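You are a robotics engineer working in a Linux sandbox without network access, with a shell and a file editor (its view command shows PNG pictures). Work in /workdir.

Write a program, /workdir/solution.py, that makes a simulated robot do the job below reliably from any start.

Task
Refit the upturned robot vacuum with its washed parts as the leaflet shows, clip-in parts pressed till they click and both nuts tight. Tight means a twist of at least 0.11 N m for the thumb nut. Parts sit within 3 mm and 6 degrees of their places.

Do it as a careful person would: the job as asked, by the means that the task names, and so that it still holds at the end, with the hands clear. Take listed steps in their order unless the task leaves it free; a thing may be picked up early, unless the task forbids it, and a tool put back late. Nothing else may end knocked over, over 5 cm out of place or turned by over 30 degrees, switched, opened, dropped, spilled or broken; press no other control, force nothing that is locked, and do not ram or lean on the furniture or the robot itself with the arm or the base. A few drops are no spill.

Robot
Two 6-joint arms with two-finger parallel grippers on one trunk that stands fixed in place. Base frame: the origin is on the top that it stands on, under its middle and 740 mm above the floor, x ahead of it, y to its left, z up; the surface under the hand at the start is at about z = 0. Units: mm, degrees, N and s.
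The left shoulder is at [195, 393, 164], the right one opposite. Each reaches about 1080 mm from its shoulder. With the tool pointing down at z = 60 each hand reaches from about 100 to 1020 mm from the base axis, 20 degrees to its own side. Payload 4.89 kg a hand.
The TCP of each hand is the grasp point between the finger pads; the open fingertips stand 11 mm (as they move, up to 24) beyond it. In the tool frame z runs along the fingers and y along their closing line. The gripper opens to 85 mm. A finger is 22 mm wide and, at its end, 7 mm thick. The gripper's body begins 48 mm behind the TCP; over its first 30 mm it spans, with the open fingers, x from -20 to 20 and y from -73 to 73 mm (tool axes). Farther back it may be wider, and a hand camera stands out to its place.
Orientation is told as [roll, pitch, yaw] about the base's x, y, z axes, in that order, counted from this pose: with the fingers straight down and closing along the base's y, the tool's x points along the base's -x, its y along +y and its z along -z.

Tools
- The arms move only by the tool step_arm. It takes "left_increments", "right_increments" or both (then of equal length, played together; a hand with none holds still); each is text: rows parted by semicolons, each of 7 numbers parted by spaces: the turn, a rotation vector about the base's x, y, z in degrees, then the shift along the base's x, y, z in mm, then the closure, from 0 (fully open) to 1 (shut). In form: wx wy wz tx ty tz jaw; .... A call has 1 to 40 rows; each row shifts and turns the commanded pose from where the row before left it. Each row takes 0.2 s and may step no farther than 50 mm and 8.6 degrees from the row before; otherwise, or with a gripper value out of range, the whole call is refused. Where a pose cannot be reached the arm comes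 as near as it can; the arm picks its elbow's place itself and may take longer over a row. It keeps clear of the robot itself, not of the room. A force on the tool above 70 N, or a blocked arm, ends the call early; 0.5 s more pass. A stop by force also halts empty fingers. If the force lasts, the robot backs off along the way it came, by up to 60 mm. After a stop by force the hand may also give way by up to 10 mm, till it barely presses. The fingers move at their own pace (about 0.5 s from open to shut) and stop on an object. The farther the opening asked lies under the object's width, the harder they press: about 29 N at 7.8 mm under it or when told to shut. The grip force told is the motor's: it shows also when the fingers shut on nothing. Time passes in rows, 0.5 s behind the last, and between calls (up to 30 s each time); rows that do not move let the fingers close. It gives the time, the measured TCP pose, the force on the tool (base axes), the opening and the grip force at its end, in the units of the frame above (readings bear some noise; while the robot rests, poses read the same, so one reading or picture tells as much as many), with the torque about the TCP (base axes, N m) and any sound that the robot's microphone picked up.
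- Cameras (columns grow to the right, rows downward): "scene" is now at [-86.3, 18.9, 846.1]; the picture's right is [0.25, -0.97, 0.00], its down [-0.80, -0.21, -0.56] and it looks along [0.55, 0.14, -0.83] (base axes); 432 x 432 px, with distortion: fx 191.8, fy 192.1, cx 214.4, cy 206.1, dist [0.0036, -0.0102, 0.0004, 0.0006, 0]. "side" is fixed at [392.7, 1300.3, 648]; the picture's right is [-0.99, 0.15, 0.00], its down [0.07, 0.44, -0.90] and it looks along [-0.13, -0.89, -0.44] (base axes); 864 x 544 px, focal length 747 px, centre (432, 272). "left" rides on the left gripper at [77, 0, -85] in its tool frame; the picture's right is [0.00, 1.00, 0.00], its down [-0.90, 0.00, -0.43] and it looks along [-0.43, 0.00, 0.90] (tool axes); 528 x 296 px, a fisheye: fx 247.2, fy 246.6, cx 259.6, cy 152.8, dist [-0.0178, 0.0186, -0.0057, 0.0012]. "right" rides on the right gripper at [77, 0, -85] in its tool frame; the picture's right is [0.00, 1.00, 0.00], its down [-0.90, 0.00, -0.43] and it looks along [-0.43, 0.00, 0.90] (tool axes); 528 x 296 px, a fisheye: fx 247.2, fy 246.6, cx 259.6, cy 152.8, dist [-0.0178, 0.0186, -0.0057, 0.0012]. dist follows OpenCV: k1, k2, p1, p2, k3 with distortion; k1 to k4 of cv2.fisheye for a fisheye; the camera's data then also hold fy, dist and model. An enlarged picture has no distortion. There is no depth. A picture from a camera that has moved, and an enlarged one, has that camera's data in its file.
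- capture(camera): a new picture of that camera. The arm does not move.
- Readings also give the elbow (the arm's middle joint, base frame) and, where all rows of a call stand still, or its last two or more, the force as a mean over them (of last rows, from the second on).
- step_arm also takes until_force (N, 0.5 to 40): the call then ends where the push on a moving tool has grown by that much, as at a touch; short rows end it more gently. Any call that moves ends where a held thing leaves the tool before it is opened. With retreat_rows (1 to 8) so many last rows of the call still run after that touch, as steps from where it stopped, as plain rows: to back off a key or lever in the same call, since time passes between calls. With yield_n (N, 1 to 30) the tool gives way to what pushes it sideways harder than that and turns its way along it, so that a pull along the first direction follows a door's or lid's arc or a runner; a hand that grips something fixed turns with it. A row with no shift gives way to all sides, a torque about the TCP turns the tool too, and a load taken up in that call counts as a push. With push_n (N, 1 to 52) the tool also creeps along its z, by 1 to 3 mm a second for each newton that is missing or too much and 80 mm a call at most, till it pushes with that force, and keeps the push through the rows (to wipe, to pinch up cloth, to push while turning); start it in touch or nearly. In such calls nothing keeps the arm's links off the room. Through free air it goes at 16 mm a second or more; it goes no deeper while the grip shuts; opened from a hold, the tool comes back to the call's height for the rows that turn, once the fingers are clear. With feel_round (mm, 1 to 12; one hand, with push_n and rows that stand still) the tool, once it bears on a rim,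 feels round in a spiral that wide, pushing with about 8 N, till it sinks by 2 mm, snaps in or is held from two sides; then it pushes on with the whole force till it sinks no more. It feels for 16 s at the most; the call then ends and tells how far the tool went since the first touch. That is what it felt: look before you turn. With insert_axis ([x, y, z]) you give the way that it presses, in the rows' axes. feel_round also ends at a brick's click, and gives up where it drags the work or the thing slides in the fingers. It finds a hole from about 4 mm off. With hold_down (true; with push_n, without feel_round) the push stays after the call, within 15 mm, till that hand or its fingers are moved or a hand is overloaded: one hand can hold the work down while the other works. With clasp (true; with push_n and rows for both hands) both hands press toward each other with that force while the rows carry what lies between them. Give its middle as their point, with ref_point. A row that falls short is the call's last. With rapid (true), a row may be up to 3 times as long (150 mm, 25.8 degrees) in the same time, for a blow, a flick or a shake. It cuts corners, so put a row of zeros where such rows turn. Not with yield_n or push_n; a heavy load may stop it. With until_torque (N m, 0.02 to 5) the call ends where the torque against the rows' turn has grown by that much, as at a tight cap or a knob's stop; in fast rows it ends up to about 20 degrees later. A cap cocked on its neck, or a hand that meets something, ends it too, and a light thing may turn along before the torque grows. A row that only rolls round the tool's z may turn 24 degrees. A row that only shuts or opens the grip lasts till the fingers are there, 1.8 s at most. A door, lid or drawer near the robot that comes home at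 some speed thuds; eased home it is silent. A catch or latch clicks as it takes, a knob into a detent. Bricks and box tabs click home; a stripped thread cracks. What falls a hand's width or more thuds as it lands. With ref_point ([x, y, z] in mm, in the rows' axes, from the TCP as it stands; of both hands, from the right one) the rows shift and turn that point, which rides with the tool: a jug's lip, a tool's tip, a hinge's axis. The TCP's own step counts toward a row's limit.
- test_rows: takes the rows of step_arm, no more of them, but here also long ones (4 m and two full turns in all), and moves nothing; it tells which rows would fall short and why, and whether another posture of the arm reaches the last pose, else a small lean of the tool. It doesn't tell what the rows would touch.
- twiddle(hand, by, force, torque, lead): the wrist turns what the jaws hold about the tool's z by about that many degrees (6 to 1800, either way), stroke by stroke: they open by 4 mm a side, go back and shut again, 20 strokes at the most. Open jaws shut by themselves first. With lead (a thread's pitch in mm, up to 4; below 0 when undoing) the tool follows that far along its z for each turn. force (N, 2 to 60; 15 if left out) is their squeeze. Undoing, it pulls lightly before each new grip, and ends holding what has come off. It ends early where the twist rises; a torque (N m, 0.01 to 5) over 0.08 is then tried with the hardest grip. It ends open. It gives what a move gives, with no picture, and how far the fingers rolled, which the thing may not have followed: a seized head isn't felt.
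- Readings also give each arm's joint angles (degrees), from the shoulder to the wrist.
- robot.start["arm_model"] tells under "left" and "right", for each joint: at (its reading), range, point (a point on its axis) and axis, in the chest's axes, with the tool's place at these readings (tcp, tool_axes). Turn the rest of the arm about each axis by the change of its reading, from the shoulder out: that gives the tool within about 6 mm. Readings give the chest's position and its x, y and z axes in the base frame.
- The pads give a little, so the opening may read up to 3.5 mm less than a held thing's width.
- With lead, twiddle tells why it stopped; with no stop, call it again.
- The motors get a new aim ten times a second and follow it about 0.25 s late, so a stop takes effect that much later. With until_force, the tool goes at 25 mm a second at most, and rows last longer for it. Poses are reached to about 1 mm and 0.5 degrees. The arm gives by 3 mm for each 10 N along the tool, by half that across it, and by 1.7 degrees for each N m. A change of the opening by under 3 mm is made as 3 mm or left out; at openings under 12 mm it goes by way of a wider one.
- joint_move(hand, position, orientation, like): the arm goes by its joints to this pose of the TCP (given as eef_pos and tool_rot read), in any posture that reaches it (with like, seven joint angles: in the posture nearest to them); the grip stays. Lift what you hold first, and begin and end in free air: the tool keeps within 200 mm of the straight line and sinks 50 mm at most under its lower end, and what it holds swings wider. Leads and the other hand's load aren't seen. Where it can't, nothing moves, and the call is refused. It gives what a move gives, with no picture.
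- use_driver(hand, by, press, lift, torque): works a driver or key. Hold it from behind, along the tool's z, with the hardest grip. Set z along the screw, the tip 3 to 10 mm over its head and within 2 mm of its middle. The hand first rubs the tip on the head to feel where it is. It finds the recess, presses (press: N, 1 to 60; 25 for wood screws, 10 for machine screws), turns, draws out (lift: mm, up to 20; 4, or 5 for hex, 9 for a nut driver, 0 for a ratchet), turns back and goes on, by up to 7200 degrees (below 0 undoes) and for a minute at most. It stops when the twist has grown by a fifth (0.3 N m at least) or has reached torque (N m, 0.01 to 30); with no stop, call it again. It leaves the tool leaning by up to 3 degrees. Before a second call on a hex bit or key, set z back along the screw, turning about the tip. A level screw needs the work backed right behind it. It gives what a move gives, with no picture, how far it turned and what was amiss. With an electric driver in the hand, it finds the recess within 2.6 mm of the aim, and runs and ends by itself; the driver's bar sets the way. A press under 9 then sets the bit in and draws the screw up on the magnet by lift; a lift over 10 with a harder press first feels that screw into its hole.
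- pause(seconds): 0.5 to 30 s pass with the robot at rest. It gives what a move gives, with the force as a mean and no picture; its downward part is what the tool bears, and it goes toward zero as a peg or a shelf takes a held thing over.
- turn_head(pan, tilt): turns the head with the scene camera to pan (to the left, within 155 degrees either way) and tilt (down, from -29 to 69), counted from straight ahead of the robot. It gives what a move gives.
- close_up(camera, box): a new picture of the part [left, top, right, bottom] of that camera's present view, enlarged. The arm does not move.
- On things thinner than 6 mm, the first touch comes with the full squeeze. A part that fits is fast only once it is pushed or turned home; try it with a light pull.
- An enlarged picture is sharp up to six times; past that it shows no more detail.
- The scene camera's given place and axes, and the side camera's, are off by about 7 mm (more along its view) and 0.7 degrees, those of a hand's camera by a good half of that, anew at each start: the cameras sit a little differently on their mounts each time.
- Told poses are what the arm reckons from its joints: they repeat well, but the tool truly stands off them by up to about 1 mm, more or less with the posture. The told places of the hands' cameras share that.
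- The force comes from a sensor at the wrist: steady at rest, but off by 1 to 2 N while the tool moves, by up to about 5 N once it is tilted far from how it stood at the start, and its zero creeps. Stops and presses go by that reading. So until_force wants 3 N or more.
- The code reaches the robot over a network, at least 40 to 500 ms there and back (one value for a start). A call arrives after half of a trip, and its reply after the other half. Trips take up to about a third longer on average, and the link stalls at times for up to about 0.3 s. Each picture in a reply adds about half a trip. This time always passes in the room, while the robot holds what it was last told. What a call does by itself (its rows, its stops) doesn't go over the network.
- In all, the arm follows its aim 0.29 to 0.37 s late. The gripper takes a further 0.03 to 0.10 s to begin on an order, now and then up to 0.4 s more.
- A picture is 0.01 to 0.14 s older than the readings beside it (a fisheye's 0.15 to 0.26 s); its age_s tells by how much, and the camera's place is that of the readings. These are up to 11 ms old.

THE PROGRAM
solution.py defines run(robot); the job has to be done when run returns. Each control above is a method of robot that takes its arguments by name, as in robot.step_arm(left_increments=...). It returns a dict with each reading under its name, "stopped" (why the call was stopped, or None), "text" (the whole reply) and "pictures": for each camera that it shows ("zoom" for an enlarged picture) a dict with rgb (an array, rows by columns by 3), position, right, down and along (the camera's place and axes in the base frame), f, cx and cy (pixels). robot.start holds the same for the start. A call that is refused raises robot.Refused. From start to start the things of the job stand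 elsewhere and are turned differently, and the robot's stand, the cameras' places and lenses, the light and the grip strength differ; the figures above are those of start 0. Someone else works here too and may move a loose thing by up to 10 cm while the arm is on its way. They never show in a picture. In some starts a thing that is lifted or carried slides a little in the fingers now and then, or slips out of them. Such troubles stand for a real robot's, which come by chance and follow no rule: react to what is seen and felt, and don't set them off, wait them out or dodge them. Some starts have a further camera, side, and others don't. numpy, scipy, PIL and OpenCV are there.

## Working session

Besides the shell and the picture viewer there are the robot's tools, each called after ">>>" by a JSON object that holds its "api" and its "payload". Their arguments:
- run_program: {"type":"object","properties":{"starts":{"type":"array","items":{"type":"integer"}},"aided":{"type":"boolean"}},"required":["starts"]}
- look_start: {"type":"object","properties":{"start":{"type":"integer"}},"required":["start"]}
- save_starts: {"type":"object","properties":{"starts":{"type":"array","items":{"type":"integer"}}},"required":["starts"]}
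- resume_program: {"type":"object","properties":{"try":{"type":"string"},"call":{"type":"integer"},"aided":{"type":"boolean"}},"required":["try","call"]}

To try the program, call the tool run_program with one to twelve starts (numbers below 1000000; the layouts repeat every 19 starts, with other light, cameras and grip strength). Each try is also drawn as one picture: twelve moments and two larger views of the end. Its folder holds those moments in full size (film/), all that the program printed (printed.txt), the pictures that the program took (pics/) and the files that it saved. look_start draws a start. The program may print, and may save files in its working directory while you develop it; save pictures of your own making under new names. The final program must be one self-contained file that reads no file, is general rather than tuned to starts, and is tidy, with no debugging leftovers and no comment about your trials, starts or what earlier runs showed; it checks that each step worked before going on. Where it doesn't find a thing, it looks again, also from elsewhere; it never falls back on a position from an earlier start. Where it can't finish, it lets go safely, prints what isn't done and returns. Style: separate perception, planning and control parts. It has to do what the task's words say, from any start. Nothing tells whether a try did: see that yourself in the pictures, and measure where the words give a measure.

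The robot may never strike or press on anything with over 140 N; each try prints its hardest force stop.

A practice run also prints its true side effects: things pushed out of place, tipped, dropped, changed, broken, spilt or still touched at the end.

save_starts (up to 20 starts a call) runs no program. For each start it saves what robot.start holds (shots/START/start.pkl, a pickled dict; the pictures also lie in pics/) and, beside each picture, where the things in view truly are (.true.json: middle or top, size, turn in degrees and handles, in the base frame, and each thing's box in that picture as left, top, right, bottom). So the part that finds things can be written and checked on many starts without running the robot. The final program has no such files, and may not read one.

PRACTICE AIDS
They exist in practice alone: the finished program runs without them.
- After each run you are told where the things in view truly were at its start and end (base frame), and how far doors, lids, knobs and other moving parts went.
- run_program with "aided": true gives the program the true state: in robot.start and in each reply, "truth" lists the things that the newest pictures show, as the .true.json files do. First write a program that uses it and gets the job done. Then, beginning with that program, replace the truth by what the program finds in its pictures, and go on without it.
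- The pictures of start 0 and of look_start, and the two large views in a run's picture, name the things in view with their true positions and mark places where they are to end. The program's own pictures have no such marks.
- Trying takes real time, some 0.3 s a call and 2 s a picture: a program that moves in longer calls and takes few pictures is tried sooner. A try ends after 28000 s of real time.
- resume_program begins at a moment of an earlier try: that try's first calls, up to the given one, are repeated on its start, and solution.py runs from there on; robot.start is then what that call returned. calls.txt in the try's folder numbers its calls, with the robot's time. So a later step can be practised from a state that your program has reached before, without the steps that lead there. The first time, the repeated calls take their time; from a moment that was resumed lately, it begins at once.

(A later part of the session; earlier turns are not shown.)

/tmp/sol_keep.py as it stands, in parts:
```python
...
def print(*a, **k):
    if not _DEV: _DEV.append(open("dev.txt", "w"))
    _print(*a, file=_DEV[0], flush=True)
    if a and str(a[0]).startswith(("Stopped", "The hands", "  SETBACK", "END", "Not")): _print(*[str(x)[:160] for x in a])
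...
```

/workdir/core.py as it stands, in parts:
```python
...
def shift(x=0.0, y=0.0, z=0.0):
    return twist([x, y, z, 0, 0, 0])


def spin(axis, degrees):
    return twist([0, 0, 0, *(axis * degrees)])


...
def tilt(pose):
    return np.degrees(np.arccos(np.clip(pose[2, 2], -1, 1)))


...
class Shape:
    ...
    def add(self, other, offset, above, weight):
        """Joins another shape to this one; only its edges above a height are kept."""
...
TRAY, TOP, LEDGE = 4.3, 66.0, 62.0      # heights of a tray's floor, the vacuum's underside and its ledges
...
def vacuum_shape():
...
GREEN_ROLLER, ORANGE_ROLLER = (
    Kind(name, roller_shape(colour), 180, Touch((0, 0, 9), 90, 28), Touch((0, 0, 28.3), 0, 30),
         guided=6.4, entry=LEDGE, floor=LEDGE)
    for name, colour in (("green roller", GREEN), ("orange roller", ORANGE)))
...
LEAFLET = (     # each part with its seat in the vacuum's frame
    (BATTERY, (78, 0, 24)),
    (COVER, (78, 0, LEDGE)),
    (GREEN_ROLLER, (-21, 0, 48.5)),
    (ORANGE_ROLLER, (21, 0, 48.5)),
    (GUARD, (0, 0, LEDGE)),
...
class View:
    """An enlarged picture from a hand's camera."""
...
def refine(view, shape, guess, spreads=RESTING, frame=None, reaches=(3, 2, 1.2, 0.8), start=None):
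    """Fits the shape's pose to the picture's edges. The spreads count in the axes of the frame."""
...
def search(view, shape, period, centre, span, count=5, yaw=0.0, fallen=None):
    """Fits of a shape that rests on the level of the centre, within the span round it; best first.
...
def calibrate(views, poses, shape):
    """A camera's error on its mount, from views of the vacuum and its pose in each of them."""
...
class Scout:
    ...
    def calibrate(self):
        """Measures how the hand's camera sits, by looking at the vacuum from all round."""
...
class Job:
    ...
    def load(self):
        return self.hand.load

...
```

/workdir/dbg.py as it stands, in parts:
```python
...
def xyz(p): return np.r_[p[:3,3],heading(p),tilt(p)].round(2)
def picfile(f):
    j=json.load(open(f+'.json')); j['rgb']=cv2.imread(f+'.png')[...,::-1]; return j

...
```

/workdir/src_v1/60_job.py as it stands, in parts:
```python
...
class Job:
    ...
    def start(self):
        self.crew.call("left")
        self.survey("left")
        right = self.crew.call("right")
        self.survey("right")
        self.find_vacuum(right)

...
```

View /workdir/runs/047_start119/film.png

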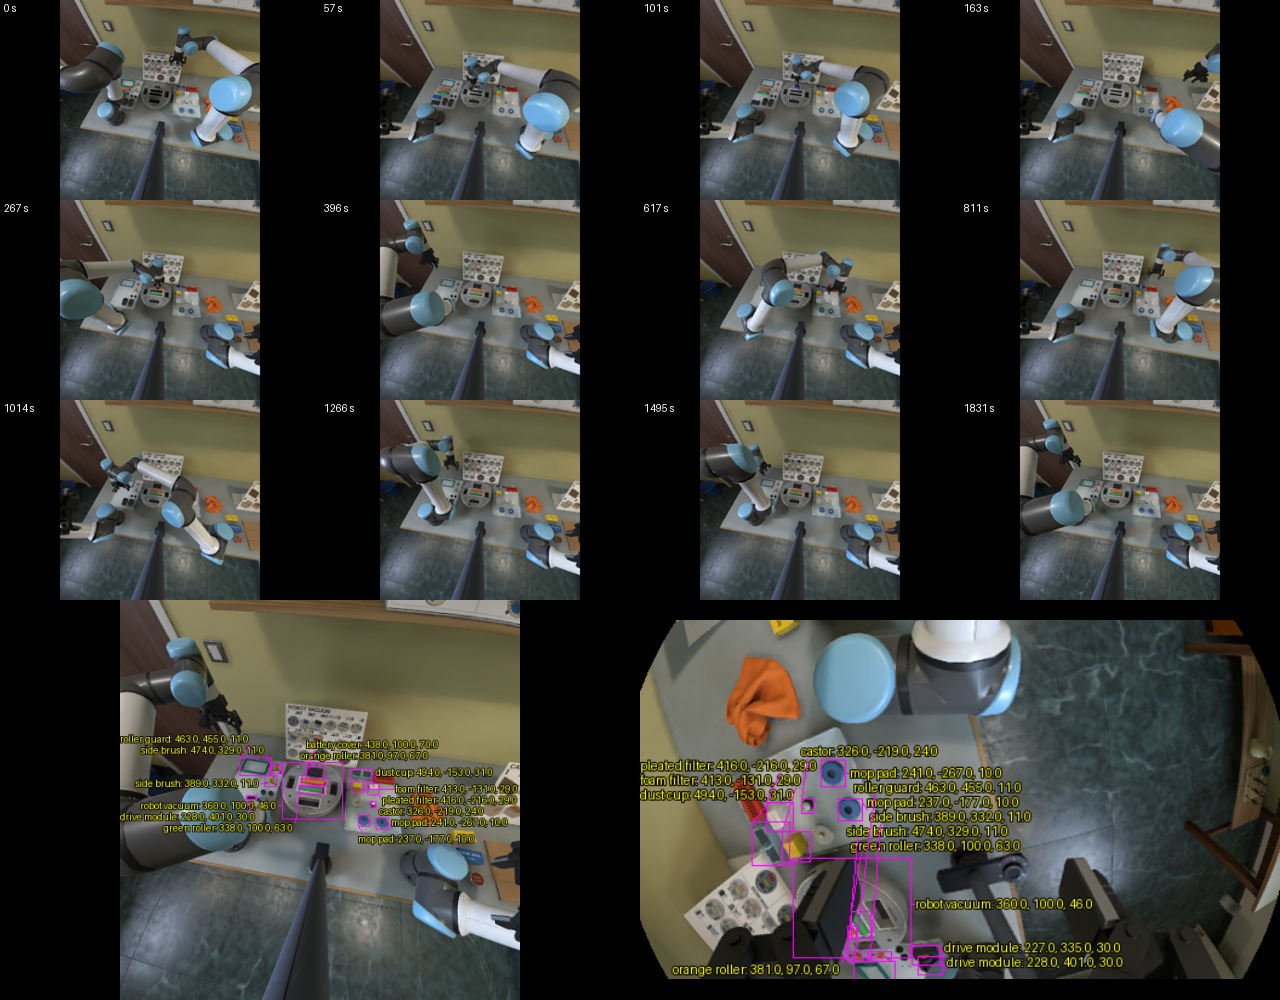

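```bash
cd /workdir && ls runs/047_start119/pics | sed -n 1,110p | tr '\n' ' '; cat mont.py; cat mkresume.py; cat dev.py; cat hooks.py; ls fake; cat fake/dev.txt | head
```

```text
000_left.json 000_left.png 000_right.json 000_right.png 000_scene.json 000_scene.png 000_side.json 000_side.png 003_zoom.json 003_zoom.png 010_zoom.json 010_zoom.png 014_zoom.json 014_zoom.png 018_zoom.json 018_zoom.png 022_zoom.json 022_zoom.png 026_zoom.json 026_zoom.png 029_zoom.json 029_zoom.png 033_zoom.json 033_zoom.png 041_zoom.json 041_zoom.png 046_zoom.json 046_zoom.png 051_zoom.json 051_zoom.png 052_zoom.json 052_zoom.png 066_zoom.json 066_zoom.png 090_zoom.json 090_zoom.png 094_zoom.json 094_zoom.png 099_zoom.json 099_zoom.png 100_zoom.json 100_zoom.png 118_zoom.json 118_zoom.png 121_zoom.json 121_zoom.png 126_zoom.json 126_zoom.png 131_zoom.json 131_zoom.png 134_zoom.json 134_zoom.png 137_zoom.json 137_zoom.png 142_zoom.json 142_zoom.png 146_zoom.json 146_zoom.png 147_zoom.json 147_zoom.png 161_zoom.json 161_zoom.png 165_zoom.json 165_zoom.png 169_zoom.json 169_zoom.png 174_zoom.json 174_zoom.png 175_zoom.json 175_zoom.png 185_zoom.json 185_zoom.png 186_zoom.json 186_zoom.png 195_zoom.json 195_zoom.png 196_zoom.json 196_zoom.png 200_zoom.json 200_zoom.png 201_zoom.json 201_zoom.png 210_zoom.json 210_zoom.png 226_zoom.json 226_zoom.png 227_zoom.json 227_zoom.png 231_zoom.json 231_zoom.png 234_zoom.json 234_zoom.png 237_zoom.json 237_zoom.png 241_zoom.json 241_zoom.png 244_zoom.json 244_zoom.png 247_zoom.json 247_zoom.png 254_zoom.json 254_zoom.png 263_zoom.json 263_zoom.png 272_zoom.json 272_zoom.png 286_zoom.json 286_zoom.png 287_zoom.json 287_zoom.png import sys,cv2,numpy as np
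def mont(files,out,cols,size=None,label=False):
    ims=[cv2.imread(f) if isinstance(f,str) else f for f in files]
    if size: ims=[cv2.resize(i,(size,int(size*i.shape[0]/i.shape[1])),interpolation=cv2.INTER_AREA if size<i.shape[1] else cv2.INTER_CUBIC) for i in ims]
    h=max(i.shape[0] for i in ims); w=max(i.shape[1] for i in ims)
    rows=(len(ims)+cols-1)//cols
    M=np.zeros((rows*h,cols*w,3),np.uint8)
    for k,i in enumerate(ims):
        if label and isinstance(files[k],str):
            i=i.copy(); cv2.putText(i,'/'.join(files[k].split('/')[-2:])[-34:],(3,12),0,0.4,(0,255,255),1)
        M[k//cols*h:k//cols*h+i.shape[0],k%cols*w:k%cols*w+i.shape[1]]=i
    cv2.imwrite(out,M)
if __name__=='__main__':
    mont(sys.argv[4:],sys.argv[1],int(sys.argv[2]),int(sys.argv[3]),True)
"""mkresume.py START RUNDIR SIDE NFITTED BODYFILE"""
import sys,pickle,re,numpy as np
start,run,side,n,body=sys.argv[1:6]
s=pickle.load(open(f'shots/{start}/start.pkl','rb'))
def plain(v):
    if isinstance(v,dict): return {k:plain(x) for k,x in v.items() if k not in('rgb','text','truth')}
    if isinstance(v,np.ndarray): return v.tolist()
    if isinstance(v,(list,tuple)): return [plain(x) for x in v]
    return v.item() if hasattr(v,'item') else v
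base=plain(s); base['pictures']={k:base['pictures'][k] for k in('left','right')}
ms=re.findall(r'mount \[(.*?)\] vacuum \[(.*?)\]',open(run+'/dev.txt').read())
mounts=[[float(x) for x in m[0].split()] for m in ms]; vac=[float(x) for x in ms[0][1].split()]
open('resume.py','w').write(f'''BASE = {base!r}
for _s in ("left", "right"): BASE["pictures"][_s]["rgb"] = np.zeros((296, 528, 3))
def run(robot):
    spy = Spy(robot, BASE); job = Job(spy); spy.last = robot.start
    for h, m in zip(("right", "left"), {mounts!r}): job.crew.hands[h].mount = np.array(m)
    for h in job.crew.hands.values(): h.reply = robot.start; h.aim = h.pose; h.opening = h.width
    job.crew.active = job.crew.hands["{side}"]; job.crew.away = job.crew.hands["{'left' if side=='right' else 'right'}"]
    job.scout.vacuum = shift({vac[0]}, {vac[1]}, 0) @ spin(Z, {vac[3]}); job.scout.fitted = list(LEAFLET[:{n}])
'''+''.join('    '+l for l in open(body)))
import pickle, traceback, functools, sys
np.set_printoptions(precision=2, suppress=True, linewidth=170)
_DEV = []; _print = print
def print(*a, **k):
    if not _DEV: _DEV.append(open("dev.txt", "w"))
    _print(*a, file=_DEV[0], flush=True)
    if a and str(a[0]).startswith(("Stopped", "The hands", "  SETBACK", "END", "Not")): _print(*[str(x)[:160] for x in a])
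_N = [0]; JOB = []; SPY = []
def brief(p): return np.r_[p[:3, 3], heading(p)].round(1)
def note(label, fit):
    _N[0] += 1
    if fit is None or not hasattr(fit, "view"):
        print("  [-] %s nothing" % label); return
    view, shape, pose = fit.view, fit.shape, fit.seen
    print("  [%d] %s %s tilt %.1f s%.2f n%.0f c%.2f" % (_N[0], label, brief(pose), tilt(pose), fit.support, fit.amount, fit.colour))
    im = np.ascontiguousarray((255 * (view.image[..., ::-1] / 255.) ** .75).astype(np.uint8))
    t = Trace(view, shape, pose, .8); seen = invert(view.camera) @ pose
    if len(t.points):
        ok = (np.abs(t.misfit(seen)) < .35 + .6 / t.scale) & (t.weights > .05)
        for u, o in zip(view.pixels(carry(seen, t.points)), ok):
            cv2.circle(im, tuple(int(a * 16) for a in u), 18, (0, 255, 0) if o else (255, 0, 255), -1, cv2.LINE_AA, 4)
    cv2.putText(im, "%d %s s%.2f c%.2f" % (_N[0], label, fit.support, fit.colour), (3, im.shape[0] - 8), 0, .55, (0, 255, 255), 1)
    cv2.imwrite("n%03d.jpg" % _N[0], im)
    pickle.dump(dict(label=label, pic=view.serial, camera=view.camera, scale=view.scale, pose=pose, hand=view.hand_state, support=fit.support,
                     fitted=len(JOB[0].scout.fitted), vacuum=JOB[0].scout.vacuum), open("n%03d.pkl" % _N[0], "wb"))
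_refine = refine; LAST = []
def refine(view, shape, *a, **k):
    fit = _refine(view, shape, *a, **k); fit.view, fit.shape, fit.seen = view, shape, fit.pose; LAST[:] = LAST[-3:] + [fit]; return fit
_search = search; SEARCHED = []
def search(*a, **k):
    SEARCHED[:] = _search(*a, **k); return list(SEARCHED)
_calibrate = calibrate
def calibrate(views, poses, shape):
    r = _calibrate(views, poses, shape); print("  mount", r[0].round(2), "vacuum", brief(r[1]), "strays", round(r[2], 2), "views", len(views)); return r
def hook(cls, name, after=None, before=None):
    f = getattr(cls, name)
    @functools.wraps(f)
    def g(self, *a, **k):
        if before: before(self, *a, **k)
        try: r = f(self, *a, **k)
        except Setback as e:
            if not hasattr(e, "told"): e.told = 1; print("  SETBACK in %s #%d: %s" % (name, SPY[0].count, e))
            raise
        if after: after(self, r, *a, **k)
        return r
    setattr(cls, name, g)
def _seen(self, v, *a): v.serial = self.robot.count; v.hand_state = (self.side, self.width, self.pose)
hook(Hand, "look", _seen)
def snapshot(label, hand=None):
    hand = hand or JOB[0].hand
    v = hand.look(carry(hand.pose, 100 * Z), 250); f = Fit(np.eye(4), 0, 0); f.view, f.shape, f.seen = v, NUT.shape, np.eye(4); note(label, f)
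class Spy:
    def __init__(s, robot, start=None): s.robot, s.start, s.count, s.log = robot, start or robot.start, 0, open("log.txt", "w"); s.Refused = robot.Refused; SPY.append(s); s.last = s.start
    def __getattr__(s, name):
        def call(**kw):
            r = getattr(s.robot, name)(**kw); s.count += 1
            side = JOB[0].hand.side if JOB else "right"; other = "left" if side == "right" else "right"
            text = " | ".join(l for l in r["text"].split("\n") if not l.startswith((other, "chest", "head ")))
            s.log.write("#%d %s %s\n   -> %s\n" % (s.count, name, {k: (v if len(str(v)) < 150 else "%d rows .. %s" % (v.count(";") + 1, v[-50:])) for k, v in kw.items()}, text)); s.log.flush()
            if "time" in r: s.last = r
            if r.get("stopped") and "as much as was asked" not in r["stopped"]: print("  STOPPED #%d" % s.count, r["stopped"])
            if r.get("heard"): print("  HEARD #%d" % s.count, r["heard"])
            return r
        return call
hook(Scout, "find_vacuum", lambda s, r: note("vacuum", r))
hook(Scout, "calibrate")
hook(Scout, "survey", before=lambda s, side, *a: print("  survey", side, a, "#%d" % SPY[0].count))
hook(Scout, "remembered", lambda s, r, kind: note("rough " + kind.name, r[1]))
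hook(Scout, "rough_place")
hook(Scout, "spot", lambda s, r, kind, pose: note(("spot " if r else "MISSED ") + kind.name, r or (SEARCHED[0] if SEARCHED else None)))
hook(Scout, "anchor", lambda s, r, *a: note("anchor", r))
def _grip(s, r, kind, grasp):
    fit = LAST[-1]; expected = centred(s.hand.pose, grasp)
    note(("gripped " if r else "NOT GRIPPED ") + kind.name, fit)
    print("   width", s.hand.width, "grip", s.hand.reading("grip_force"), "vs expected", difference(invert(s.hand.pose) @ expected, invert(s.hand.pose) @ fit.seen))
hook(Scout, "check_grip", _grip)
def _load(s, r, load):
    note("held " + load.kind.name, r)
    print("   slide", difference(load.gripped, invert(s.hand.pose) @ r.pose), "width", s.hand.width, "SLID" if np.abs(difference(load.gripped, load.held)).max() > 1 else "")
hook(Scout, "check_load", _load)
def _seat(s, r, kind, pose): note("seated " + kind.name, r); print("   off", difference(pose, r.pose))
hook(Scout, "check_seat", _seat)
REF = [np.eye(4)]
def state(h): return "#%d" % SPY[0].count, difference(REF[0], h.pose).round(1), h.reading("wrist_force"), h.width
def _setref(s, goal): REF[0] = goal @ invert(s.load.held)
hook(Job, "lower", lambda s, r, goal: print("  lower ->", r), _setref)
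def _gref(s, kind, grasp): REF[0] = grasp.tool; print("  grip by", s.hand.side, "yaw %.0f lean %.0f" % (tool_yaw(REF[0]), 180 - tilt(REF[0])), "#%d" % SPY[0].count)
hook(Job, "grip", lambda s, r, *a: s.load or print("  GRIP FAILED", *state(s.hand)), _gref)
hook(Hand, "feel", lambda s, r, legs, force: r and print("    feel", force, r, *state(s)))
hook(Hand, "feel_round", lambda s, r: print("    FEEL_ROUND", *state(s), s.reply["text"].split("\n")[-2:]))
hook(Hand, "twiddle", lambda s, r, *a: print("    twiddle", r, *state(s)))
hook(Job, "push_home", lambda s, r, *a: print("  pushed to %.1f" % r))
hook(Job, "drag_closer", lambda s, r, kind, pose: print("  DRAG", brief(pose), brief(r)))
hook(Job, "put_back", lambda s, r: snapshot("put back"), before=lambda s: print("  PUT BACK"))
for _n in ("take", "put_in", "secure", "line_up", "tighten", "begin"): hook(Job, _n)
hook(Job, "recover", before=lambda s: (print("  RECOVER", brief(s.hand.pose), "t=%.1f" % SPY[0].last["time"]), snapshot("trouble")))
def _fit(s, kind, seat):
    print("==", kind.name, seat, "#%d" % SPY[0].count, "t=%.0f" % SPY[0].last["time"])
hook(Job, "fit", before=_fit)
_init = Job.__init__
def _newinit(s, robot): JOB.append(s); _init(s, robot)
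Job.__init__ = _newinit
def _final(s):
    if s.load: return
    s.hand.opening = WIDEST
    view = s.scout.overlook(carry(s.scout.vacuum, TOP * Z), 300, 170)
    cv2.imwrite("final.jpg", view.image[..., ::-1].astype(np.uint8))
    print("END fitted", len(s.scout.fitted), "t=%.0f" % SPY[0].last["time"])
hook(Job, "withdraw", before=_final)
dev.txt
mount [0 0 0 0 0 0] vacuum [360 0 0 0]
```

```bash
cd /workdir && P=runs/047_start119/pics; python3 mont.py m.png 4 400 $P/165_zoom.png $P/169_zoom.png $P/174_zoom.png $P/175_zoom.png $P/185_zoom.png $P/186_zoom.png $P/195_zoom.png $P/196_zoom.png $P/200_zoom.png $P/201_zoom.png $P/210_zoom.png $P/226_zoom.png; ls runs/047_start119/film
```

```text
00_0s.png
01_57s.png
02_101s.png
03_163s.png
04_267s.png
05_396s.png
06_617s.png
07_811s.png
08_1014s.png
09_1266s.png
10_1495s.png
11_1831s.png
```

View /workdir/m.png

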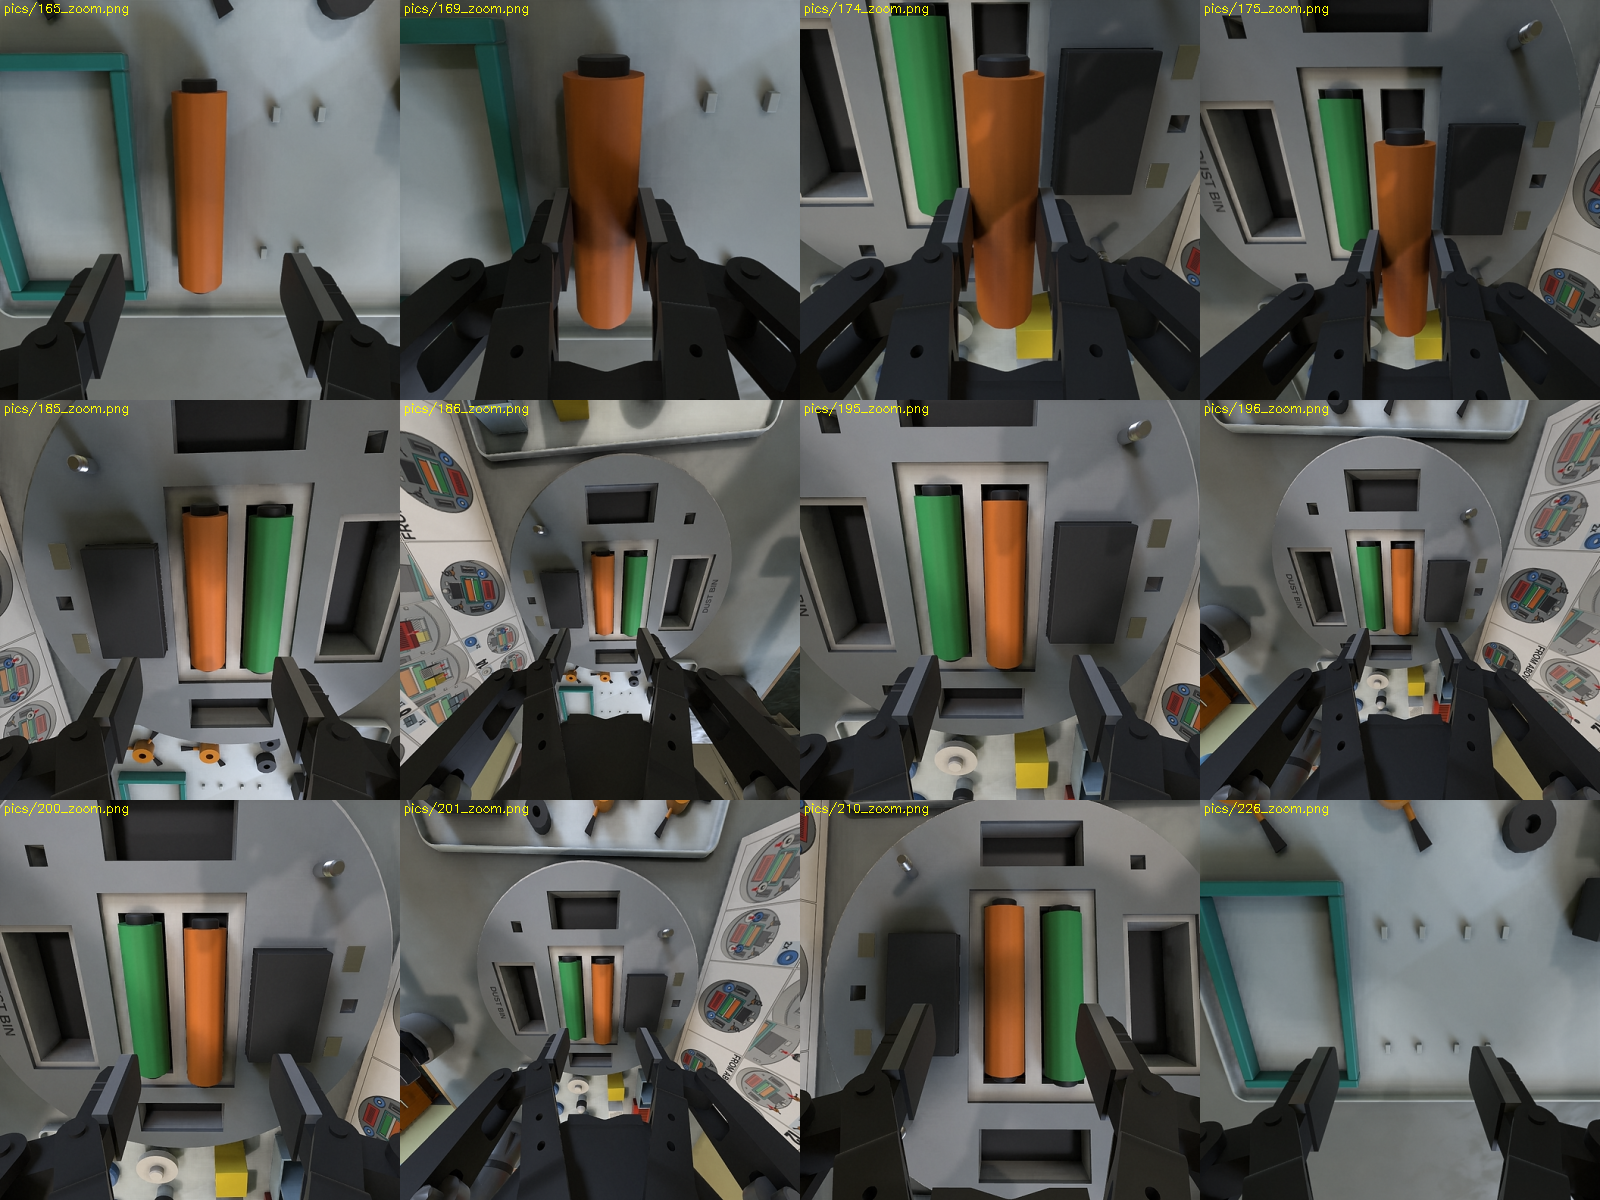

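>>> {"api": "save_starts", "payload": {"starts": [119]}}

```text
shots/119: start.pkl, pics/000_scene.true.json, pics/000_right.true.json, pics/000_left.true.json, pics/000_side.true.json
```

```bash
cd /workdir && cat build.py run1.py body.py run_drop4.py; ls runs | tail -8; cat > solution.py <<'E'
def run(robot):
    print(robot.start["text"])
    print(robot.start["stopped"], robot.start.get("heard"))
E
```

```text
import glob,sys
parts=[open(f).read().strip() for f in sorted(glob.glob('/workdir/src/*.py'))]
text='\n\n\n'.join(parts)+'\n'
open('/workdir/core.py','w').write(text)
for extra in sys.argv[1:]: text+='\n\n'+open('/workdir/'+extra).read()
if len(sys.argv)>1 or 'def run(' in text: open('/workdir/solution.py','w').write(text)
_run = run
def run(robot): _run(Spy(robot))
hand = job.hand
job.resting = job.scout.vacuum @ shift(89, -89, 80.5)
held = invert(hand.pose) @ raised(job.resting, 7)
hand.load = Load(NUT, NUT.grip, NUT.shape, held, 1, held, 26)
hand.opening = 16
REF[0] = job.resting @ invert(held)
job.tighten()
hand.opening = 70
hand.rise(50, 25)
robot.capture(camera="right")
print("END")
_rng = [None]; _dropped = []; _force = []
_line_up = Job.line_up
def _dropping(s, seat):
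    hand = s.hand
    if s.load.kind not in _dropped and s.load.kind in DROP:
        _dropped.append(s.load.kind)
        rng = _rng[0]; load = s.load
        goal = s.reach_with_load(seat_choices(load.kind, s.scout.vacuum @ shift(*seat), load.held))
        way = hand._way(hand.route(hovering(load.kind, goal, load.held)), 35, 8)
        k = int(rng.integers(2, min(7, len(way))))
        print("  INJECT", load.kind.name, "row", k, "of", len(way), "#%d" % SPY[0].count)
        rows, aim = hand._rows(way[:k + 2], hand.opening)
        key = list(rows)[0]; r = rows[key].split("; ")
        wide = np.clip(1 - (hand.width + 8) / WIDEST, 0, 1)
        r = r[:k - 1] + [x[:-5] + "%.3f" % wide for x in r[k - 1:]]
        hand.aim = aim; hand._hear(hand.robot.step_arm(**{key: "; ".join(r)}))
        hand.opening = hand.width; _force.append(1)
        raise Setback(f"the {load.kind.name} slipped out of the fingers")
    return _line_up(s, seat)
Job.line_up = _dropping
_recover = Job.recover
def _twin_first(s):
    _recover(s)
    if _force: _force.pop(); s.leads = []
Job.recover = _twin_first
DROP = [DRIVE, NUT, DISC, BRUSH]
LEAFLET = [(k, s) for k, s in LEAFLET if k in (DRIVE, BRUSH, DISC)]
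def run(robot):
    spy = Spy(robot); job = Job(spy); _rng[0] = np.random.default_rng(int(abs(robot.start["right_eef_pos"][0]) * 10))
    job.persist(job.begin)
    global ATTEMPTS; ATTEMPTS = 3
    for kind, seat in LEAFLET:
        try: job.persist(job.fit, kind, seat)
        except Setback as e:
            print("Not fitted", kind.name, e)
            try: job.persist(job.withdraw)
            except Setback: pass
            job.turn_to_next()
    job.persist(job.withdraw)
047_start118
047_start119
047_start120
047_start121
047_start122
047_start123
047_start124
047_start125
```

>>> {"api": "resume_program", "payload": {"try": "047_start119", "call": 148, "aided": true}}

```text
start 119: the program ran to its end; ended at 275 s after 0 calls; force stops 0; side effects: none; picture: runs/049_start119/film.png
truly, at the start (base frame, mm): robot vacuum middle [360.0, 100.0, 46.0], turned -90.0 degrees; battery pack middle [263.0, 495.0, 28.0], turned -91.0 degrees; orange roller middle [379.0, 457.0, 18.0], turned -91.0 degrees; green roller middle [324.0, 458.0, 18.0], turned -91.0 degrees; side brush middle [474.0, 329.0, 11.0], turned -91.0 degrees; side brush middle [389.0, 332.0, 11.0], turned -91.0 degrees; dust cup middle [494.0, -153.0, 31.0], turned -88.0 degrees; foam filter middle [413.0, -131.0, 29.0], turned -88.0 degrees; pleated filter middle [416.0, -216.0, 29.0], turned -88.0 degrees; mop pad middle [237.0, -177.0, 10.0], turned -88.0 degrees; mop pad middle [241.0, -267.0, 10.0], turned -88.0 degrees; battery cover middle [205.0, 491.0, 12.0], turned -91.0 degrees; drive module middle [228.0, 401.0, 30.0], turned -91.0 degrees; drive module middle [226.0, 335.0, 30.0], turned -91.0 degrees; castor middle [326.0, -219.0, 24.0], turned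 -88.0 degrees; roller guard middle [462.0, 455.0, 11.0], turned -91.0 degrees
truly, at the end (base frame, mm): robot vacuum middle [360.0, 100.0, 46.0], turned -90.0 degrees; battery pack middle [437.0, 101.0, 48.0], turned 90.0 degrees; orange roller middle [381.0, 97.0, 67.0], turned 90.0 degrees; green roller middle [338.0, 100.0, 63.0], turned -90.0 degrees; side brush middle [474.0, 329.0, 11.0], turned -91.0 degrees; side brush middle [389.0, 332.0, 11.0], turned -91.0 degrees; dust cup middle [494.0, -153.0, 31.0], turned -88.0 degrees; foam filter middle [413.0, -131.0, 29.0], turned -88.0 degrees; pleated filter middle [416.0, -216.0, 29.0], turned -88.0 degrees; mop pad middle [237.0, -177.0, 10.0], turned -88.0 degrees; mop pad middle [241.0, -267.0, 10.0], turned -88.0 degrees; battery cover middle [438.0, 100.0, 70.0], turned -90.0 degrees; drive module middle [228.0, 401.0, 30.0], turned -91.0 degrees; drive module middle [227.0, 335.0, 30.0], turned -91.0 degrees; castor middle [326.0, -219.0, 24.0], turned -88.0 degrees; roller guard middle [463.0, 455.0, 11.0], turned -91.0 degrees
time: 274.5
left_eef_pos: [381.3, 100.6, 167.3]
left_tool_rot: [0.2, 0.0, -89.9]
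left_wrist_force: [0.6, 0.1, -0.2]
left_mean force: [0.46, 0.18, 0.03]
left_wrist_torque: [-0.04, 0.1, -0.02]
left_grip_width: 26.7
left_grip_force: 0.0
left_joint angles: [27.7, -2.2, 0.0, 119.4, 117.4, 90.1, -62.3]
left_elbow: [42.0, 421.0, 589.1]
right_eef_pos: [-49.8, -311.3, 498.8]
right_tool_rot: [0.3, -0.1, 75.3]
right_wrist_force: [-0.1, -0.1, 0.2]
right_mean force: [0.08, -0.14, 0.11]
right_wrist_torque: [0.01, -0.02, -0.01]
right_grip_width: 54.0
right_grip_force: 0.0
right_joint angles: [74.4, -45.3, 0.0, 90.2, 45.0, 89.7, -1.0]
right_elbow: [-28.1, -708.9, 463.0]
left joints allow a turn about the tool's z of: [110.0, -230.0]
chest position: [-0.0, -0.1, 163.9]
chest axes: [[1.0, 0.0, 0.0], [0.0, 1.0, 0.0], [0.0, 0.0, 1.0]]
head pan, tilt: [9.4, 61.4]
None None
```

```bash
cd /workdir && cp solution_v9.py solution.py && cat src/10_geometry.py | sed -n 1,230p; cat runs/047_start119/pics/185_zoom.json; cat t_cal.py | head -30
```

```text
"""Refits the upturned robot vacuum with its washed parts, in the leaflet's order.

Units are mm, degrees and N. Poses are 4 x 4 matrices. The vacuum's frame stands on the table
under its middle, with x toward the castor; a part's frame is under its middle, turned as fitted.
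"""
import re
from dataclasses import dataclass
from functools import cached_property
from itertools import product
from operator import itemgetter

import cv2
import numpy as np
from scipy.spatial.transform import Rotation

# ======================================================================================
# Geometry
# ======================================================================================

X, Y, Z = np.eye(3)


def unit(v):
    return v / np.maximum(np.linalg.norm(v, axis=-1, keepdims=True), 1e-12)


def twist(six):
    """The pose given by a shift and a rotation vector."""
    pose = np.eye(4)
    pose[:3, :3] = cv2.Rodrigues(np.radians(np.asarray(six[3:], float)))[0]
    pose[:3, 3] = six[:3]
    return pose


def shift(x=0.0, y=0.0, z=0.0):
    return twist([x, y, z, 0, 0, 0])


def spin(axis, degrees):
    return twist([0, 0, 0, *(axis * degrees)])


def invert(pose):
    return np.linalg.inv(pose)


def carry(pose, points):
    return points @ pose[:3, :3].T + pose[:3, 3]


def difference(a, b):
    """Shift and rotation vector, in the common frame's axes, that lead from pose a to pose b."""
    turn = Rotation.from_matrix(b[:3, :3] @ a[:3, :3].T).as_rotvec(degrees=True)
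    return np.r_[b[:3, 3] - a[:3, 3], turn]


def stepped(pose, six):
    """The pose shifted, and turned about its own origin, in the common frame's axes."""
    result = twist([0, 0, 0, *six[3:]]) @ pose
    result[:3, 3] = pose[:3, 3] + six[:3]
    return result


def raised(pose, height):
    return shift(z=height) @ pose


def heading(pose):
    return np.degrees(np.arctan2(pose[1, 0], pose[0, 0]))


def tilt(pose):
    return np.degrees(np.arccos(np.clip(pose[2, 2], -1, 1)))


def wrap(angle, period=360):
    return (angle + period / 2) % period - period / 2


def level(pose):
    return shift(*pose[:3, 3]) @ spin(Z, heading(pose))


class Shape:
    """Boxes, drums and balls, with points on the edges that show in a picture."""

    def __init__(self):
        self.edges, self.boxes, self.drums, self.balls, self.spots = [], [], [], [], []

    def _edge(self, points, tangent, face1, face2, rounding, weight):
        ones = np.ones((len(points), 1))
        self.edges.append(np.hstack([points, ones * tangent, ones * face1, ones * face2,
                                     ones * rounding, ones * weight]))

    def line(self, a, b, face1, face2, rounding=0.0, weight=1.0):
        a, b = np.array(a, float), np.array(b, float)
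        count = int(np.clip(np.linalg.norm(b - a) / 3, 4, 20))
        along = (np.arange(count)[:, None] + 1) / (count + 1)
        self._edge(a + along * (b - a), unit(b - a), face1, face2, rounding, weight)
        return self

    def rim(self, x, y, z, size_x, size_y):
        """The upper edge of a rectangular pocket."""
        a, b = size_x / 2, size_y / 2
        for k in (1, -1):
            self.line([x + k * a, y - b, z], [x + k * a, y + b, z], Z, -k * X)
            self.line([x - a, y + k * b, z], [x + a, y + k * b, z], Z, -k * Y)
        return self

    def circle(self, centre, axis, radius, up=1, out=1, weight=1.0):
        u = unit(np.cross(axis, [0.3, 0.5, 0.8]))
        angles = np.linspace(0, 2 * np.pi, int(np.clip(2.5 * radius, 16, 160)), endpoint=False)[:, None]
        radial = np.cos(angles) * u + np.sin(angles) * np.cross(axis, u)
        self._edge(centre + radius * radial, np.cross(axis, radial), axis * up, radial * out, 0, weight)
        return self

    def block(self, low, high):
        """A box that hides things but has no edges of its own."""
        low, high = np.array(low, float), np.array(high, float)
        self.boxes.append((np.minimum(low, high), np.maximum(low, high)))
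        return self

    def box(self, x, y, size_x, size_y, bottom, top, rounding=0.8, foot=0.4):
        centre, half = np.array([x, y, (bottom + top) / 2]), np.array([size_x, size_y, top - bottom]) / 2
        self.block(centre - half, centre + half)
        core = np.diag(half - rounding)
        for i, j, k in ((0, 1, 2), (1, 2, 0), (2, 0, 1)):
            for a, b in ((1, 1), (1, -1), (-1, 1), (-1, -1)):
                offset = a * core[j] + b * core[k]
                weight = foot if offset[2] < 0 else 1.0
                if weight:
                    self.line(centre + offset - core[i], centre + offset + core[i],
                              a * np.eye(3)[j], b * np.eye(3)[k], rounding, weight)
        return self

    def drum(self, centre, axis, radius, start, end, weights=(0.4, 1.0), side=1.0):
        centre = np.array(centre, float)
        self.drums.append((centre, axis, radius, start, end, side))
        for place, up, weight in zip((start, end), (-1, 1), weights):
            if weight:
                self.circle(centre + place * axis, axis, radius, up, 1, weight)
        return self

    def ball(self, centre, radius):
        self.balls.append((np.array(centre, float), radius))
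        return self

    def paint(self, colour, points):
        """Notes points at which the shape shows a colour."""
        self.spots.append((colour, np.array(points, float)))
        return self

    def add(self, other, offset, above, weight):
        """Joins another shape to this one; only its edges above a height are kept."""
        edges = np.vstack(other.edges)
        edges[:, :3] += offset
        edges[:, 13] *= weight
        self.edges.append(edges[edges[:, 2] > above])
        self.boxes += [(low + offset, high + offset) for low, high in other.boxes]
        self.drums += [(centre + offset, *rest, weight * side) for centre, *rest, side in other.drums]
        self.balls += [(centre + offset, radius) for centre, radius in other.balls]
        return self

    @property
    def radius(self):
        return np.linalg.norm(np.vstack(self.edges)[:, :2], axis=1).max()

    def footing(self, pose):
        """The point under the middle of the shape in this pose, level with its lowest point."""
        points = carry(pose, np.vstack([np.vstack(self.edges)[:, :3], np.zeros(3)]))
        return np.r_[(points.min(0) + points.max(0))[:2] / 2, points[:, 2].min()]

    def resting(self, pose):
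        """The pose shifted till the shape rests on the origin."""
        return shift(*-self.footing(pose)) @ pose

    def hides(self, points, eye, margin=-0.35):
        """Which points lie behind the shape, grown by the margin, as seen from the eye."""
        ray, hidden = eye - points, np.zeros(len(points), bool)
        with np.errstate(all="ignore"):
            for low, high in self.boxes:
                a, b = (low - margin - points) / ray, (high + margin - points) / ray
                enter, leave = np.minimum(a, b).max(1), np.maximum(a, b).min(1)
                hidden |= (leave > enter) & (leave > 0) & (enter < 1)
            for centre, axis, radius, start, end, _ in self.drums:
                height, rise = (points - centre) @ axis, ray @ axis
                p, d = points - centre - np.outer(height, axis), ray - np.outer(rise, axis)
                dd, pd = (d * d).sum(1), (p * d).sum(1)
                root = np.sqrt(pd ** 2 - dd * ((p * p).sum(1) - (radius + margin) ** 2))
                a, b = (start - margin - height) / rise, (end + margin - height) / rise
                enter = np.maximum((-pd - root) / dd, np.minimum(a, b))
                leave = np.minimum((-pd + root) / dd, np.maximum(a, b))
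                hidden |= (leave > enter) & (leave > 0) & (enter < 1)
            for centre, radius in self.balls:
                p = points - centre
                dd, pd = (ray * ray).sum(1), (p * ray).sum(1)
                hidden |= np.sqrt(pd ** 2 - dd * ((p * p).sum(1) - (radius + margin) ** 2)) > pd
        return hidden

    def outline(self, eye):
        """Points, tangents and weights of the edges and silhouettes seen from the eye."""
        edges = np.vstack(self.edges)
        core, tangent, face1, face2 = (edges[:, i:i + 3] for i in (0, 3, 6, 9))
        sight, corner = unit(eye - core), unit(face1 + face2)
        facing1, facing2 = (sight * face1).sum(1), (sight * face2).sum(1)
        across = unit(np.cross(tangent, sight))
        across *= np.sign((across * corner).sum(1))[:, None]
        crease = (facing1 > 0) & (facing2 > 0)
        points = [core + edges[:, 12:13] * np.where(crease[:, None], corner, across)]
        tangents = [tangent]
        weights = [edges[:, 13] * np.where(crease, 0.6, 1.0) * (np.maximum(facing1, facing2) > 0.1)]
        for centre, axis, radius, start, end, weight in self.drums:
            toward = eye - centre - ((eye - centre) @ axis) * axis
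            cosine, toward = radius / max(np.linalg.norm(toward), 1e-6), unit(toward)
            count = int(np.clip((end - start) / 2, 3, 24))
            along = np.linspace(start, end, count + 2)[1:-1, None] * axis
            for side in (1, -1) if cosine < 0.6 else ():
                radial = cosine * toward + side * np.sqrt(1 - cosine ** 2) * np.cross(axis, toward)
                points.append(centre + radius * radial + along)
                tangents.append(np.tile(axis, (count, 1)))
                weights.append(np.full(count, weight))
        for centre, radius in self.balls:
            cosine, toward = radius / np.linalg.norm(eye - centre), unit(eye - centre)
            ring = Shape().circle(centre + radius * cosine * toward, toward, radius * np.sqrt(1 - cosine ** 2))
            points.append(ring.edges[0][:, :3])
            tangents.append(ring.edges[0][:, 3:6])
            weights.append(ring.edges[0][:, 13])
        points, tangents, weights = np.vstack(points), np.vstack(tangents), np.concatenate(weights)
        seen = (weights > 0) & ~self.hides(points, eye)
        return points[seen], tangents[seen], weights[seen]
{"position": [379.1, 24.1, 255.6], "right": [-0.9998, 0.0222, -0.0048], "down": [0.0179, 0.9018, 0.4318], "along": [0.0139, 0.4315, -0.902], "f": 358.1, "cx": 266.5, "cy": 285.3, "age_s": 0.21}from dbg import *
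import time
run='runs/017_start1'
files=sorted(glob.glob(run+'/pics/*_zoom.png'))[4:9]
body=vacuum_shape()
vac=shift(356.2,97.6,1.5)@spin(Z,-0.2)
for f in files:
    p=picfile(f[:-4])
    d=np.linalg.norm(np.array(p['position'])-[356,97,66])
    v=View(p,np.zeros(6),d,[])
    for dz in (-8,-4,0,4,8):
        t=time.time()
        r=search(v,body,0,vac[:3,3]+dz*Z,25,1,-0.2)[0]
        fit=refine(v,body,r.pose,np.array([20,20,20,1,1,5]))
        print(f[-12:],dz,xyz(r.pose),round(r.support,2),xyz(fit.pose),round(fit.support,2),round(time.time()-t,1))
```

```bash
cd /workdir && cat dbg.py; cat > t_sunk.py <<'E'
from dbg import *
run='runs/047_start119/pics/%03d_zoom'
vac=shift(360,100,0)@spin(Z,0)
def view(n,mount,at):
    p=picfile(run%n); return View(p,mount,np.linalg.norm(np.array(p['position'])-at),[])
def cal(ns,body):
    views=[view(n,np.zeros(6),[360,100,66]) for n in ns]; poses=[]
    for v in views:
        fits=[refine(v,body,r.pose,np.array([20,20,20,1,1,5])) for h in range(-12,13,4) for r in search(v,body,0,np.r_[360,100,h],25,1,0)]
        poses.append(max(fits,key=lambda f:f.support).pose)
    return calibrate(views,poses,body)
import pickle,os
if not os.path.exists('m119.pkl'):
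    b=vacuum_shape(); r=cal((18,22,26,29,33),b)
    for k,s in LEAFLET[:2]: b.add(k.shape,np.array(s),TOP+.5,.3)
    l=cal((121,126,131,134,137),b); pickle.dump((r,l),open('m119.pkl','wb'))
r,l=pickle.load(open('m119.pkl','rb')); print(r[0].round(2),xyz(r[1]),r[2],l[0].round(2),xyz(l[1]),l[2])
K=ORANGE_ROLLER
for n,m in ((185,r[0]),(195,l[0]),(200,l[0]),(210,r[0])):
    v=view(n,m,[381,100,80])
    for floor in (66,57,48.5):
        f=search(v,K.shape,180,np.r_[381,100,floor],40)[0]
        g=refine(v,K.shape,f.pose,np.array([20,20,15,6,6,10]))
        h=refine(v,K.shape,g.pose,np.array([20,20,15,6,6,10]))
        print(n,floor,*[(xyz(x.pose),round(tilt(x.pose),1),round(x.support,2),round(x.merit,2)) for x in (f,g,h)])
E
python3 t_sunk.py
```

```text
import cv2,numpy as np,pickle,json
from core import *
from mont import mont
np.set_printoptions(precision=2,suppress=True,linewidth=170)
def overlay(view,items,label=''):
    im=np.ascontiguousarray((255*(view.image[...,::-1]/255.)**.75).astype(np.uint8))
    for shape,pose in items:
        t=Trace(view,shape,pose,.8); seen=invert(view.camera)@pose
        if not len(t.points): continue
        ok=(np.abs(t.misfit(seen))<.35+.6/t.scale)&(t.weights>.05)
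        for u,o in zip(view.pixels(carry(seen,t.points)),ok): cv2.circle(im,tuple(int(a*16) for a in u),18,(0,255,0) if o else (255,0,255),-1,cv2.LINE_AA,4)
    cv2.putText(im,label,(3,14),0,.5,(0,255,255),1)
    return im
def xyz(p): return np.r_[p[:3,3],heading(p),tilt(p)].round(2)
def picfile(f):
    j=json.load(open(f+'.json')); j['rgb']=cv2.imread(f+'.png')[...,::-1]; return j

import glob,re,os
def notes(run, pattern=''):
    """yields (number, record, view) of the notes of a run whose label holds the pattern"""
    calls=[l.split() for l in open(run+'/calls.txt')]
    zooms=[int(c[0]) for c in calls if c[-1]=='close_up']
    files=sorted(glob.glob(run+'/pics/*_zoom.png'),key=lambda f:int(os.path.basename(f).split('_')[0]))
    for f in sorted(glob.glob(run+'/n???.pkl')):
        r=pickle.load(open(f,'rb'))
        if not re.search(pattern,r['label']): continue
        if r['pic'] not in zooms: continue
        k=zooms.index(r['pic'])
        if k>=len(files): continue
        p=picfile(files[k][:-4])
        side,width,tool=r['hand']
        v=View(p,np.zeros(6),p['f']/r['scale'],[(hand_shape(width),tool)]); v.camera=r['camera']
        r['file']=files[k]
        yield int(f[-7:-4]),r,vTraceback (most recent call last):
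  File "/workdir/t_sunk.py", line 16, in <module>
    l=cal((121,126,131,134,137),b); pickle.dump((r,l),open('m119.pkl','wb'))
  File "/workdir/t_sunk.py", line 10, in cal
    poses.append(max(fits,key=lambda f:f.support).pose)
                 ~~~^^^^^^^^^^^^^^^^^^^^^^^^^^^^^
ValueError: max() iterable argument is empty
```

```bash
cd /workdir && sed -i 's/(121,126,131,134,137)/(118,121,126,131,134)/' t_sunk.py && python3 t_sunk.py
```

```text
[-1.56 -1.2   2.74  0.13 -0.36  0.15] [359.58 100.19   0.2   -0.08   0.  ] 0.27969154586452993 [-0.58  3.05  2.38  0.33 -0.18  0.34] [360.1  100.43  -0.03  -0.09   0.  ] 0.14473302793026172
185 66 (array([380.9 ,  87.29,  64.72,   0.04,   0.06]), np.float64(0.1), np.float64(0.81), np.float64(2.05)) (array([380.79,  87.69,  62.22,  -0.07,   0.9 ]), np.float64(0.9), np.float64(0.93), np.float64(2.44)) (array([380.79,  87.71,  62.16,  -0.08,   0.95]), np.float64(0.9), np.float64(0.93), np.float64(2.43))
185 57 (array([380.35,  92.4 ,  56.85,   0.06,   0.05]), np.float64(0.0), np.float64(0.88), np.float64(2.27)) (array([380.52,  91.5 ,  58.58,   0.05,   1.77]), np.float64(1.8), np.float64(0.88), np.float64(2.26)) (array([380.76,  90.52,  60.84,   0.01,   3.31]), np.float64(3.3), np.float64(0.87), np.float64(2.0))
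185 48.5 (array([380.79,  98.38,  48.39,  -0.25,   0.04]), np.float64(0.0), np.float64(0.87), np.float64(2.23)) (array([380.84,  96.35,  53.33,  -0.53,   3.63]), np.float64(3.6), np.float64(0.9), np.float64(2.11)) (array([381.03,  96.23,  53.81,  -0.6 ,   3.9 ]), np.float64(3.9), np.float64(0.91), np.float64(2.07))
195 66 (array([383.29,  97.93,  65.73,   1.37,   0.02]), np.float64(0.0), np.float64(0.69), np.float64(1.73)) (array([383.22,  98.09,  65.99,   1.45,   0.61]), np.float64(0.6), np.float64(0.69), np.float64(1.73)) (array([383.2 ,  98.08,  65.99,   1.44,   0.64]), np.float64(0.6), np.float64(0.69), np.float64(1.74))
195 57 (array([382.74,  94.78,  57.39,  -0.42,   0.07]), np.float64(0.1), np.float64(0.92), np.float64(2.46)) (array([382.13,  96.8 ,  61.21,  -0.29,   2.73]), np.float64(2.7), np.float64(0.94), np.float64(2.38)) (array([382.14,  96.88,  61.32,  -0.3 ,   2.78]), np.float64(2.8), np.float64(0.94), np.float64(2.37))
195 48.5 (array([382.3 ,  88.63,  49.15,   0.78,   0.02]), np.float64(0.0), np.float64(0.71), np.float64(1.81)) (array([382.24,  90.25,  53.09,   0.48,   3.64]), np.float64(3.6), np.float64(0.75), np.float64(1.75)) (array([382.2 ,  90.68,  53.79,   0.5 ,   3.93]), np.float64(3.9), np.float64(0.75), np.float64(1.71))
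200 66 (array([382.34, 102.7 ,  66.04,   0.08,   0.09]), np.float64(0.1), np.float64(0.78), np.float64(2.02)) (array([382.36, 102.02,  64.63,  -0.06,   2.48]), np.float64(2.5), np.float64(0.84), np.float64(2.12)) (array([382.36, 101.99,  64.6 ,  -0.05,   2.5 ]), np.float64(2.5), np.float64(0.84), np.float64(2.13))
200 57 (array([382.71,  94.55,  57.06,  -0.47,   0.01]), np.float64(0.0), np.float64(0.91), np.float64(2.48)) (array([382.66,  95.29,  57.2 ,  -0.49,   1.6 ]), np.float64(1.6), np.float64(0.92), np.float64(2.46)) (array([382.16,  97.06,  60.62,  -0.23,   1.23]), np.float64(1.2), np.float64(0.91), np.float64(2.51))
200 48.5 (array([382.53,  87.58,  48.9 ,   0.03,   0.03]), np.float64(0.0), np.float64(0.71), np.float64(1.87)) (array([382.27,  89.77,  53.47,   0.55,   3.02]), np.float64(3.0), np.float64(0.73), np.float64(1.76)) (array([382.18,  90.78,  54.6 ,   0.53,   3.18]), np.float64(3.2), np.float64(0.75), np.float64(1.8))
210 66 (array([380.86,  92.81,  65.7 ,   0.07,   0.02]), np.float64(0.0), np.float64(0.85), np.float64(2.28)) (array([380.87,  92.78,  65.21,   0.07,   1.25]), np.float64(1.2), np.float64(0.87), np.float64(2.33)) (array([380.87,  92.79,  65.08,   0.04,   1.57]), np.float64(1.6), np.float64(0.85), np.float64(2.29))
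210 57 (array([380.25,  98.06,  56.94,  -0.02,   0.04]), np.float64(0.0), np.float64(0.89), np.float64(2.43)) (array([380.25,  97.83,  57.1 ,   0.05,   2.19]), np.float64(2.2), np.float64(0.91), np.float64(2.43)) (array([380.24,  97.85,  57.23,   0.08,   2.31]), np.float64(2.3), np.float64(0.91), np.float64(2.41))
210 48.5 (array([380.64,  95.22,  48.25,  -0.01,   0.04]), np.float64(0.0), np.float64(0.66), np.float64(1.68)) (array([380.34,  96.27,  53.26,  -0.12,   4.27]), np.float64(4.3), np.float64(0.97), np.float64(2.26)) (array([380.29,  96.35,  53.33,  -0.05,   4.04]), np.float64(4.0), np.float64(0.97), np.float64(2.26))
```

```bash
cd /workdir && for d in runs/0[2-4]*_start*; do [ -f $d/dev.txt ] || continue; grep -q INJECT $d/dev.txt && continue; n=$(grep -c "slipped out" $d/dev.txt); [ $n -gt 0 ] && { echo "== $d"; grep -A1 "slipped out" $d/dev.txt | grep -v '^--' | cut -c1-130 | paste - - ; }; done | head -120; for d in runs/0[2-4]*_start*; do [ -f $d/dev.txt ] && ! grep -q INJECT $d/dev.txt && grep -q "END fitted" $d/dev.txt && echo $d; done | wc -l
```

```text
== runs/020_start24
  SETBACK in line_up #41: the battery pack slipped out of the fingers	  RECOVER [268.5 476.6 174.7  94.8] t=90.8
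== runs/020_start32
  SETBACK in line_up #169: the drive module slipped out of the fingers	  RECOVER [ 259.4  193.7  165.4 -179.4] t=350.0
== runs/029_start43
  SETBACK in line_up #206: the drive module slipped out of the fingers	  RECOVER [324.5 157.  168.5 179.5] t=447.0
== runs/031_start62
  SETBACK in line_up #392: the thumb nut slipped out of the fingers	  RECOVER [313.3 300.  140.4 179.8] t=782.0
  SETBACK in line_up #411: the thumb nut slipped out of the fingers	  RECOVER [351.9 226.7 143.1 115.5] t=811.2
== runs/031_start63
  SETBACK in feel #34: the battery pack slipped out of the fingers	  RECOVER [276.8 402.8  85.6 -93.6] t=65.9
  SETBACK in line_up #523: the mop pad slipped out of the fingers	  RECOVER [ 245.9 -192.3  137.7 -148.4] t=1302.6
== runs/031_start64
  SETBACK in line_up #194: the drive module slipped out of the fingers	  RECOVER [266.1 314.  166.4 179.7] t=415.1
== runs/039_start96
  SETBACK in line_up #254: the drive module slipped out of the fingers	  RECOVER [ 242.3  323.1  165.4 -177.2] t=567.6
64
```

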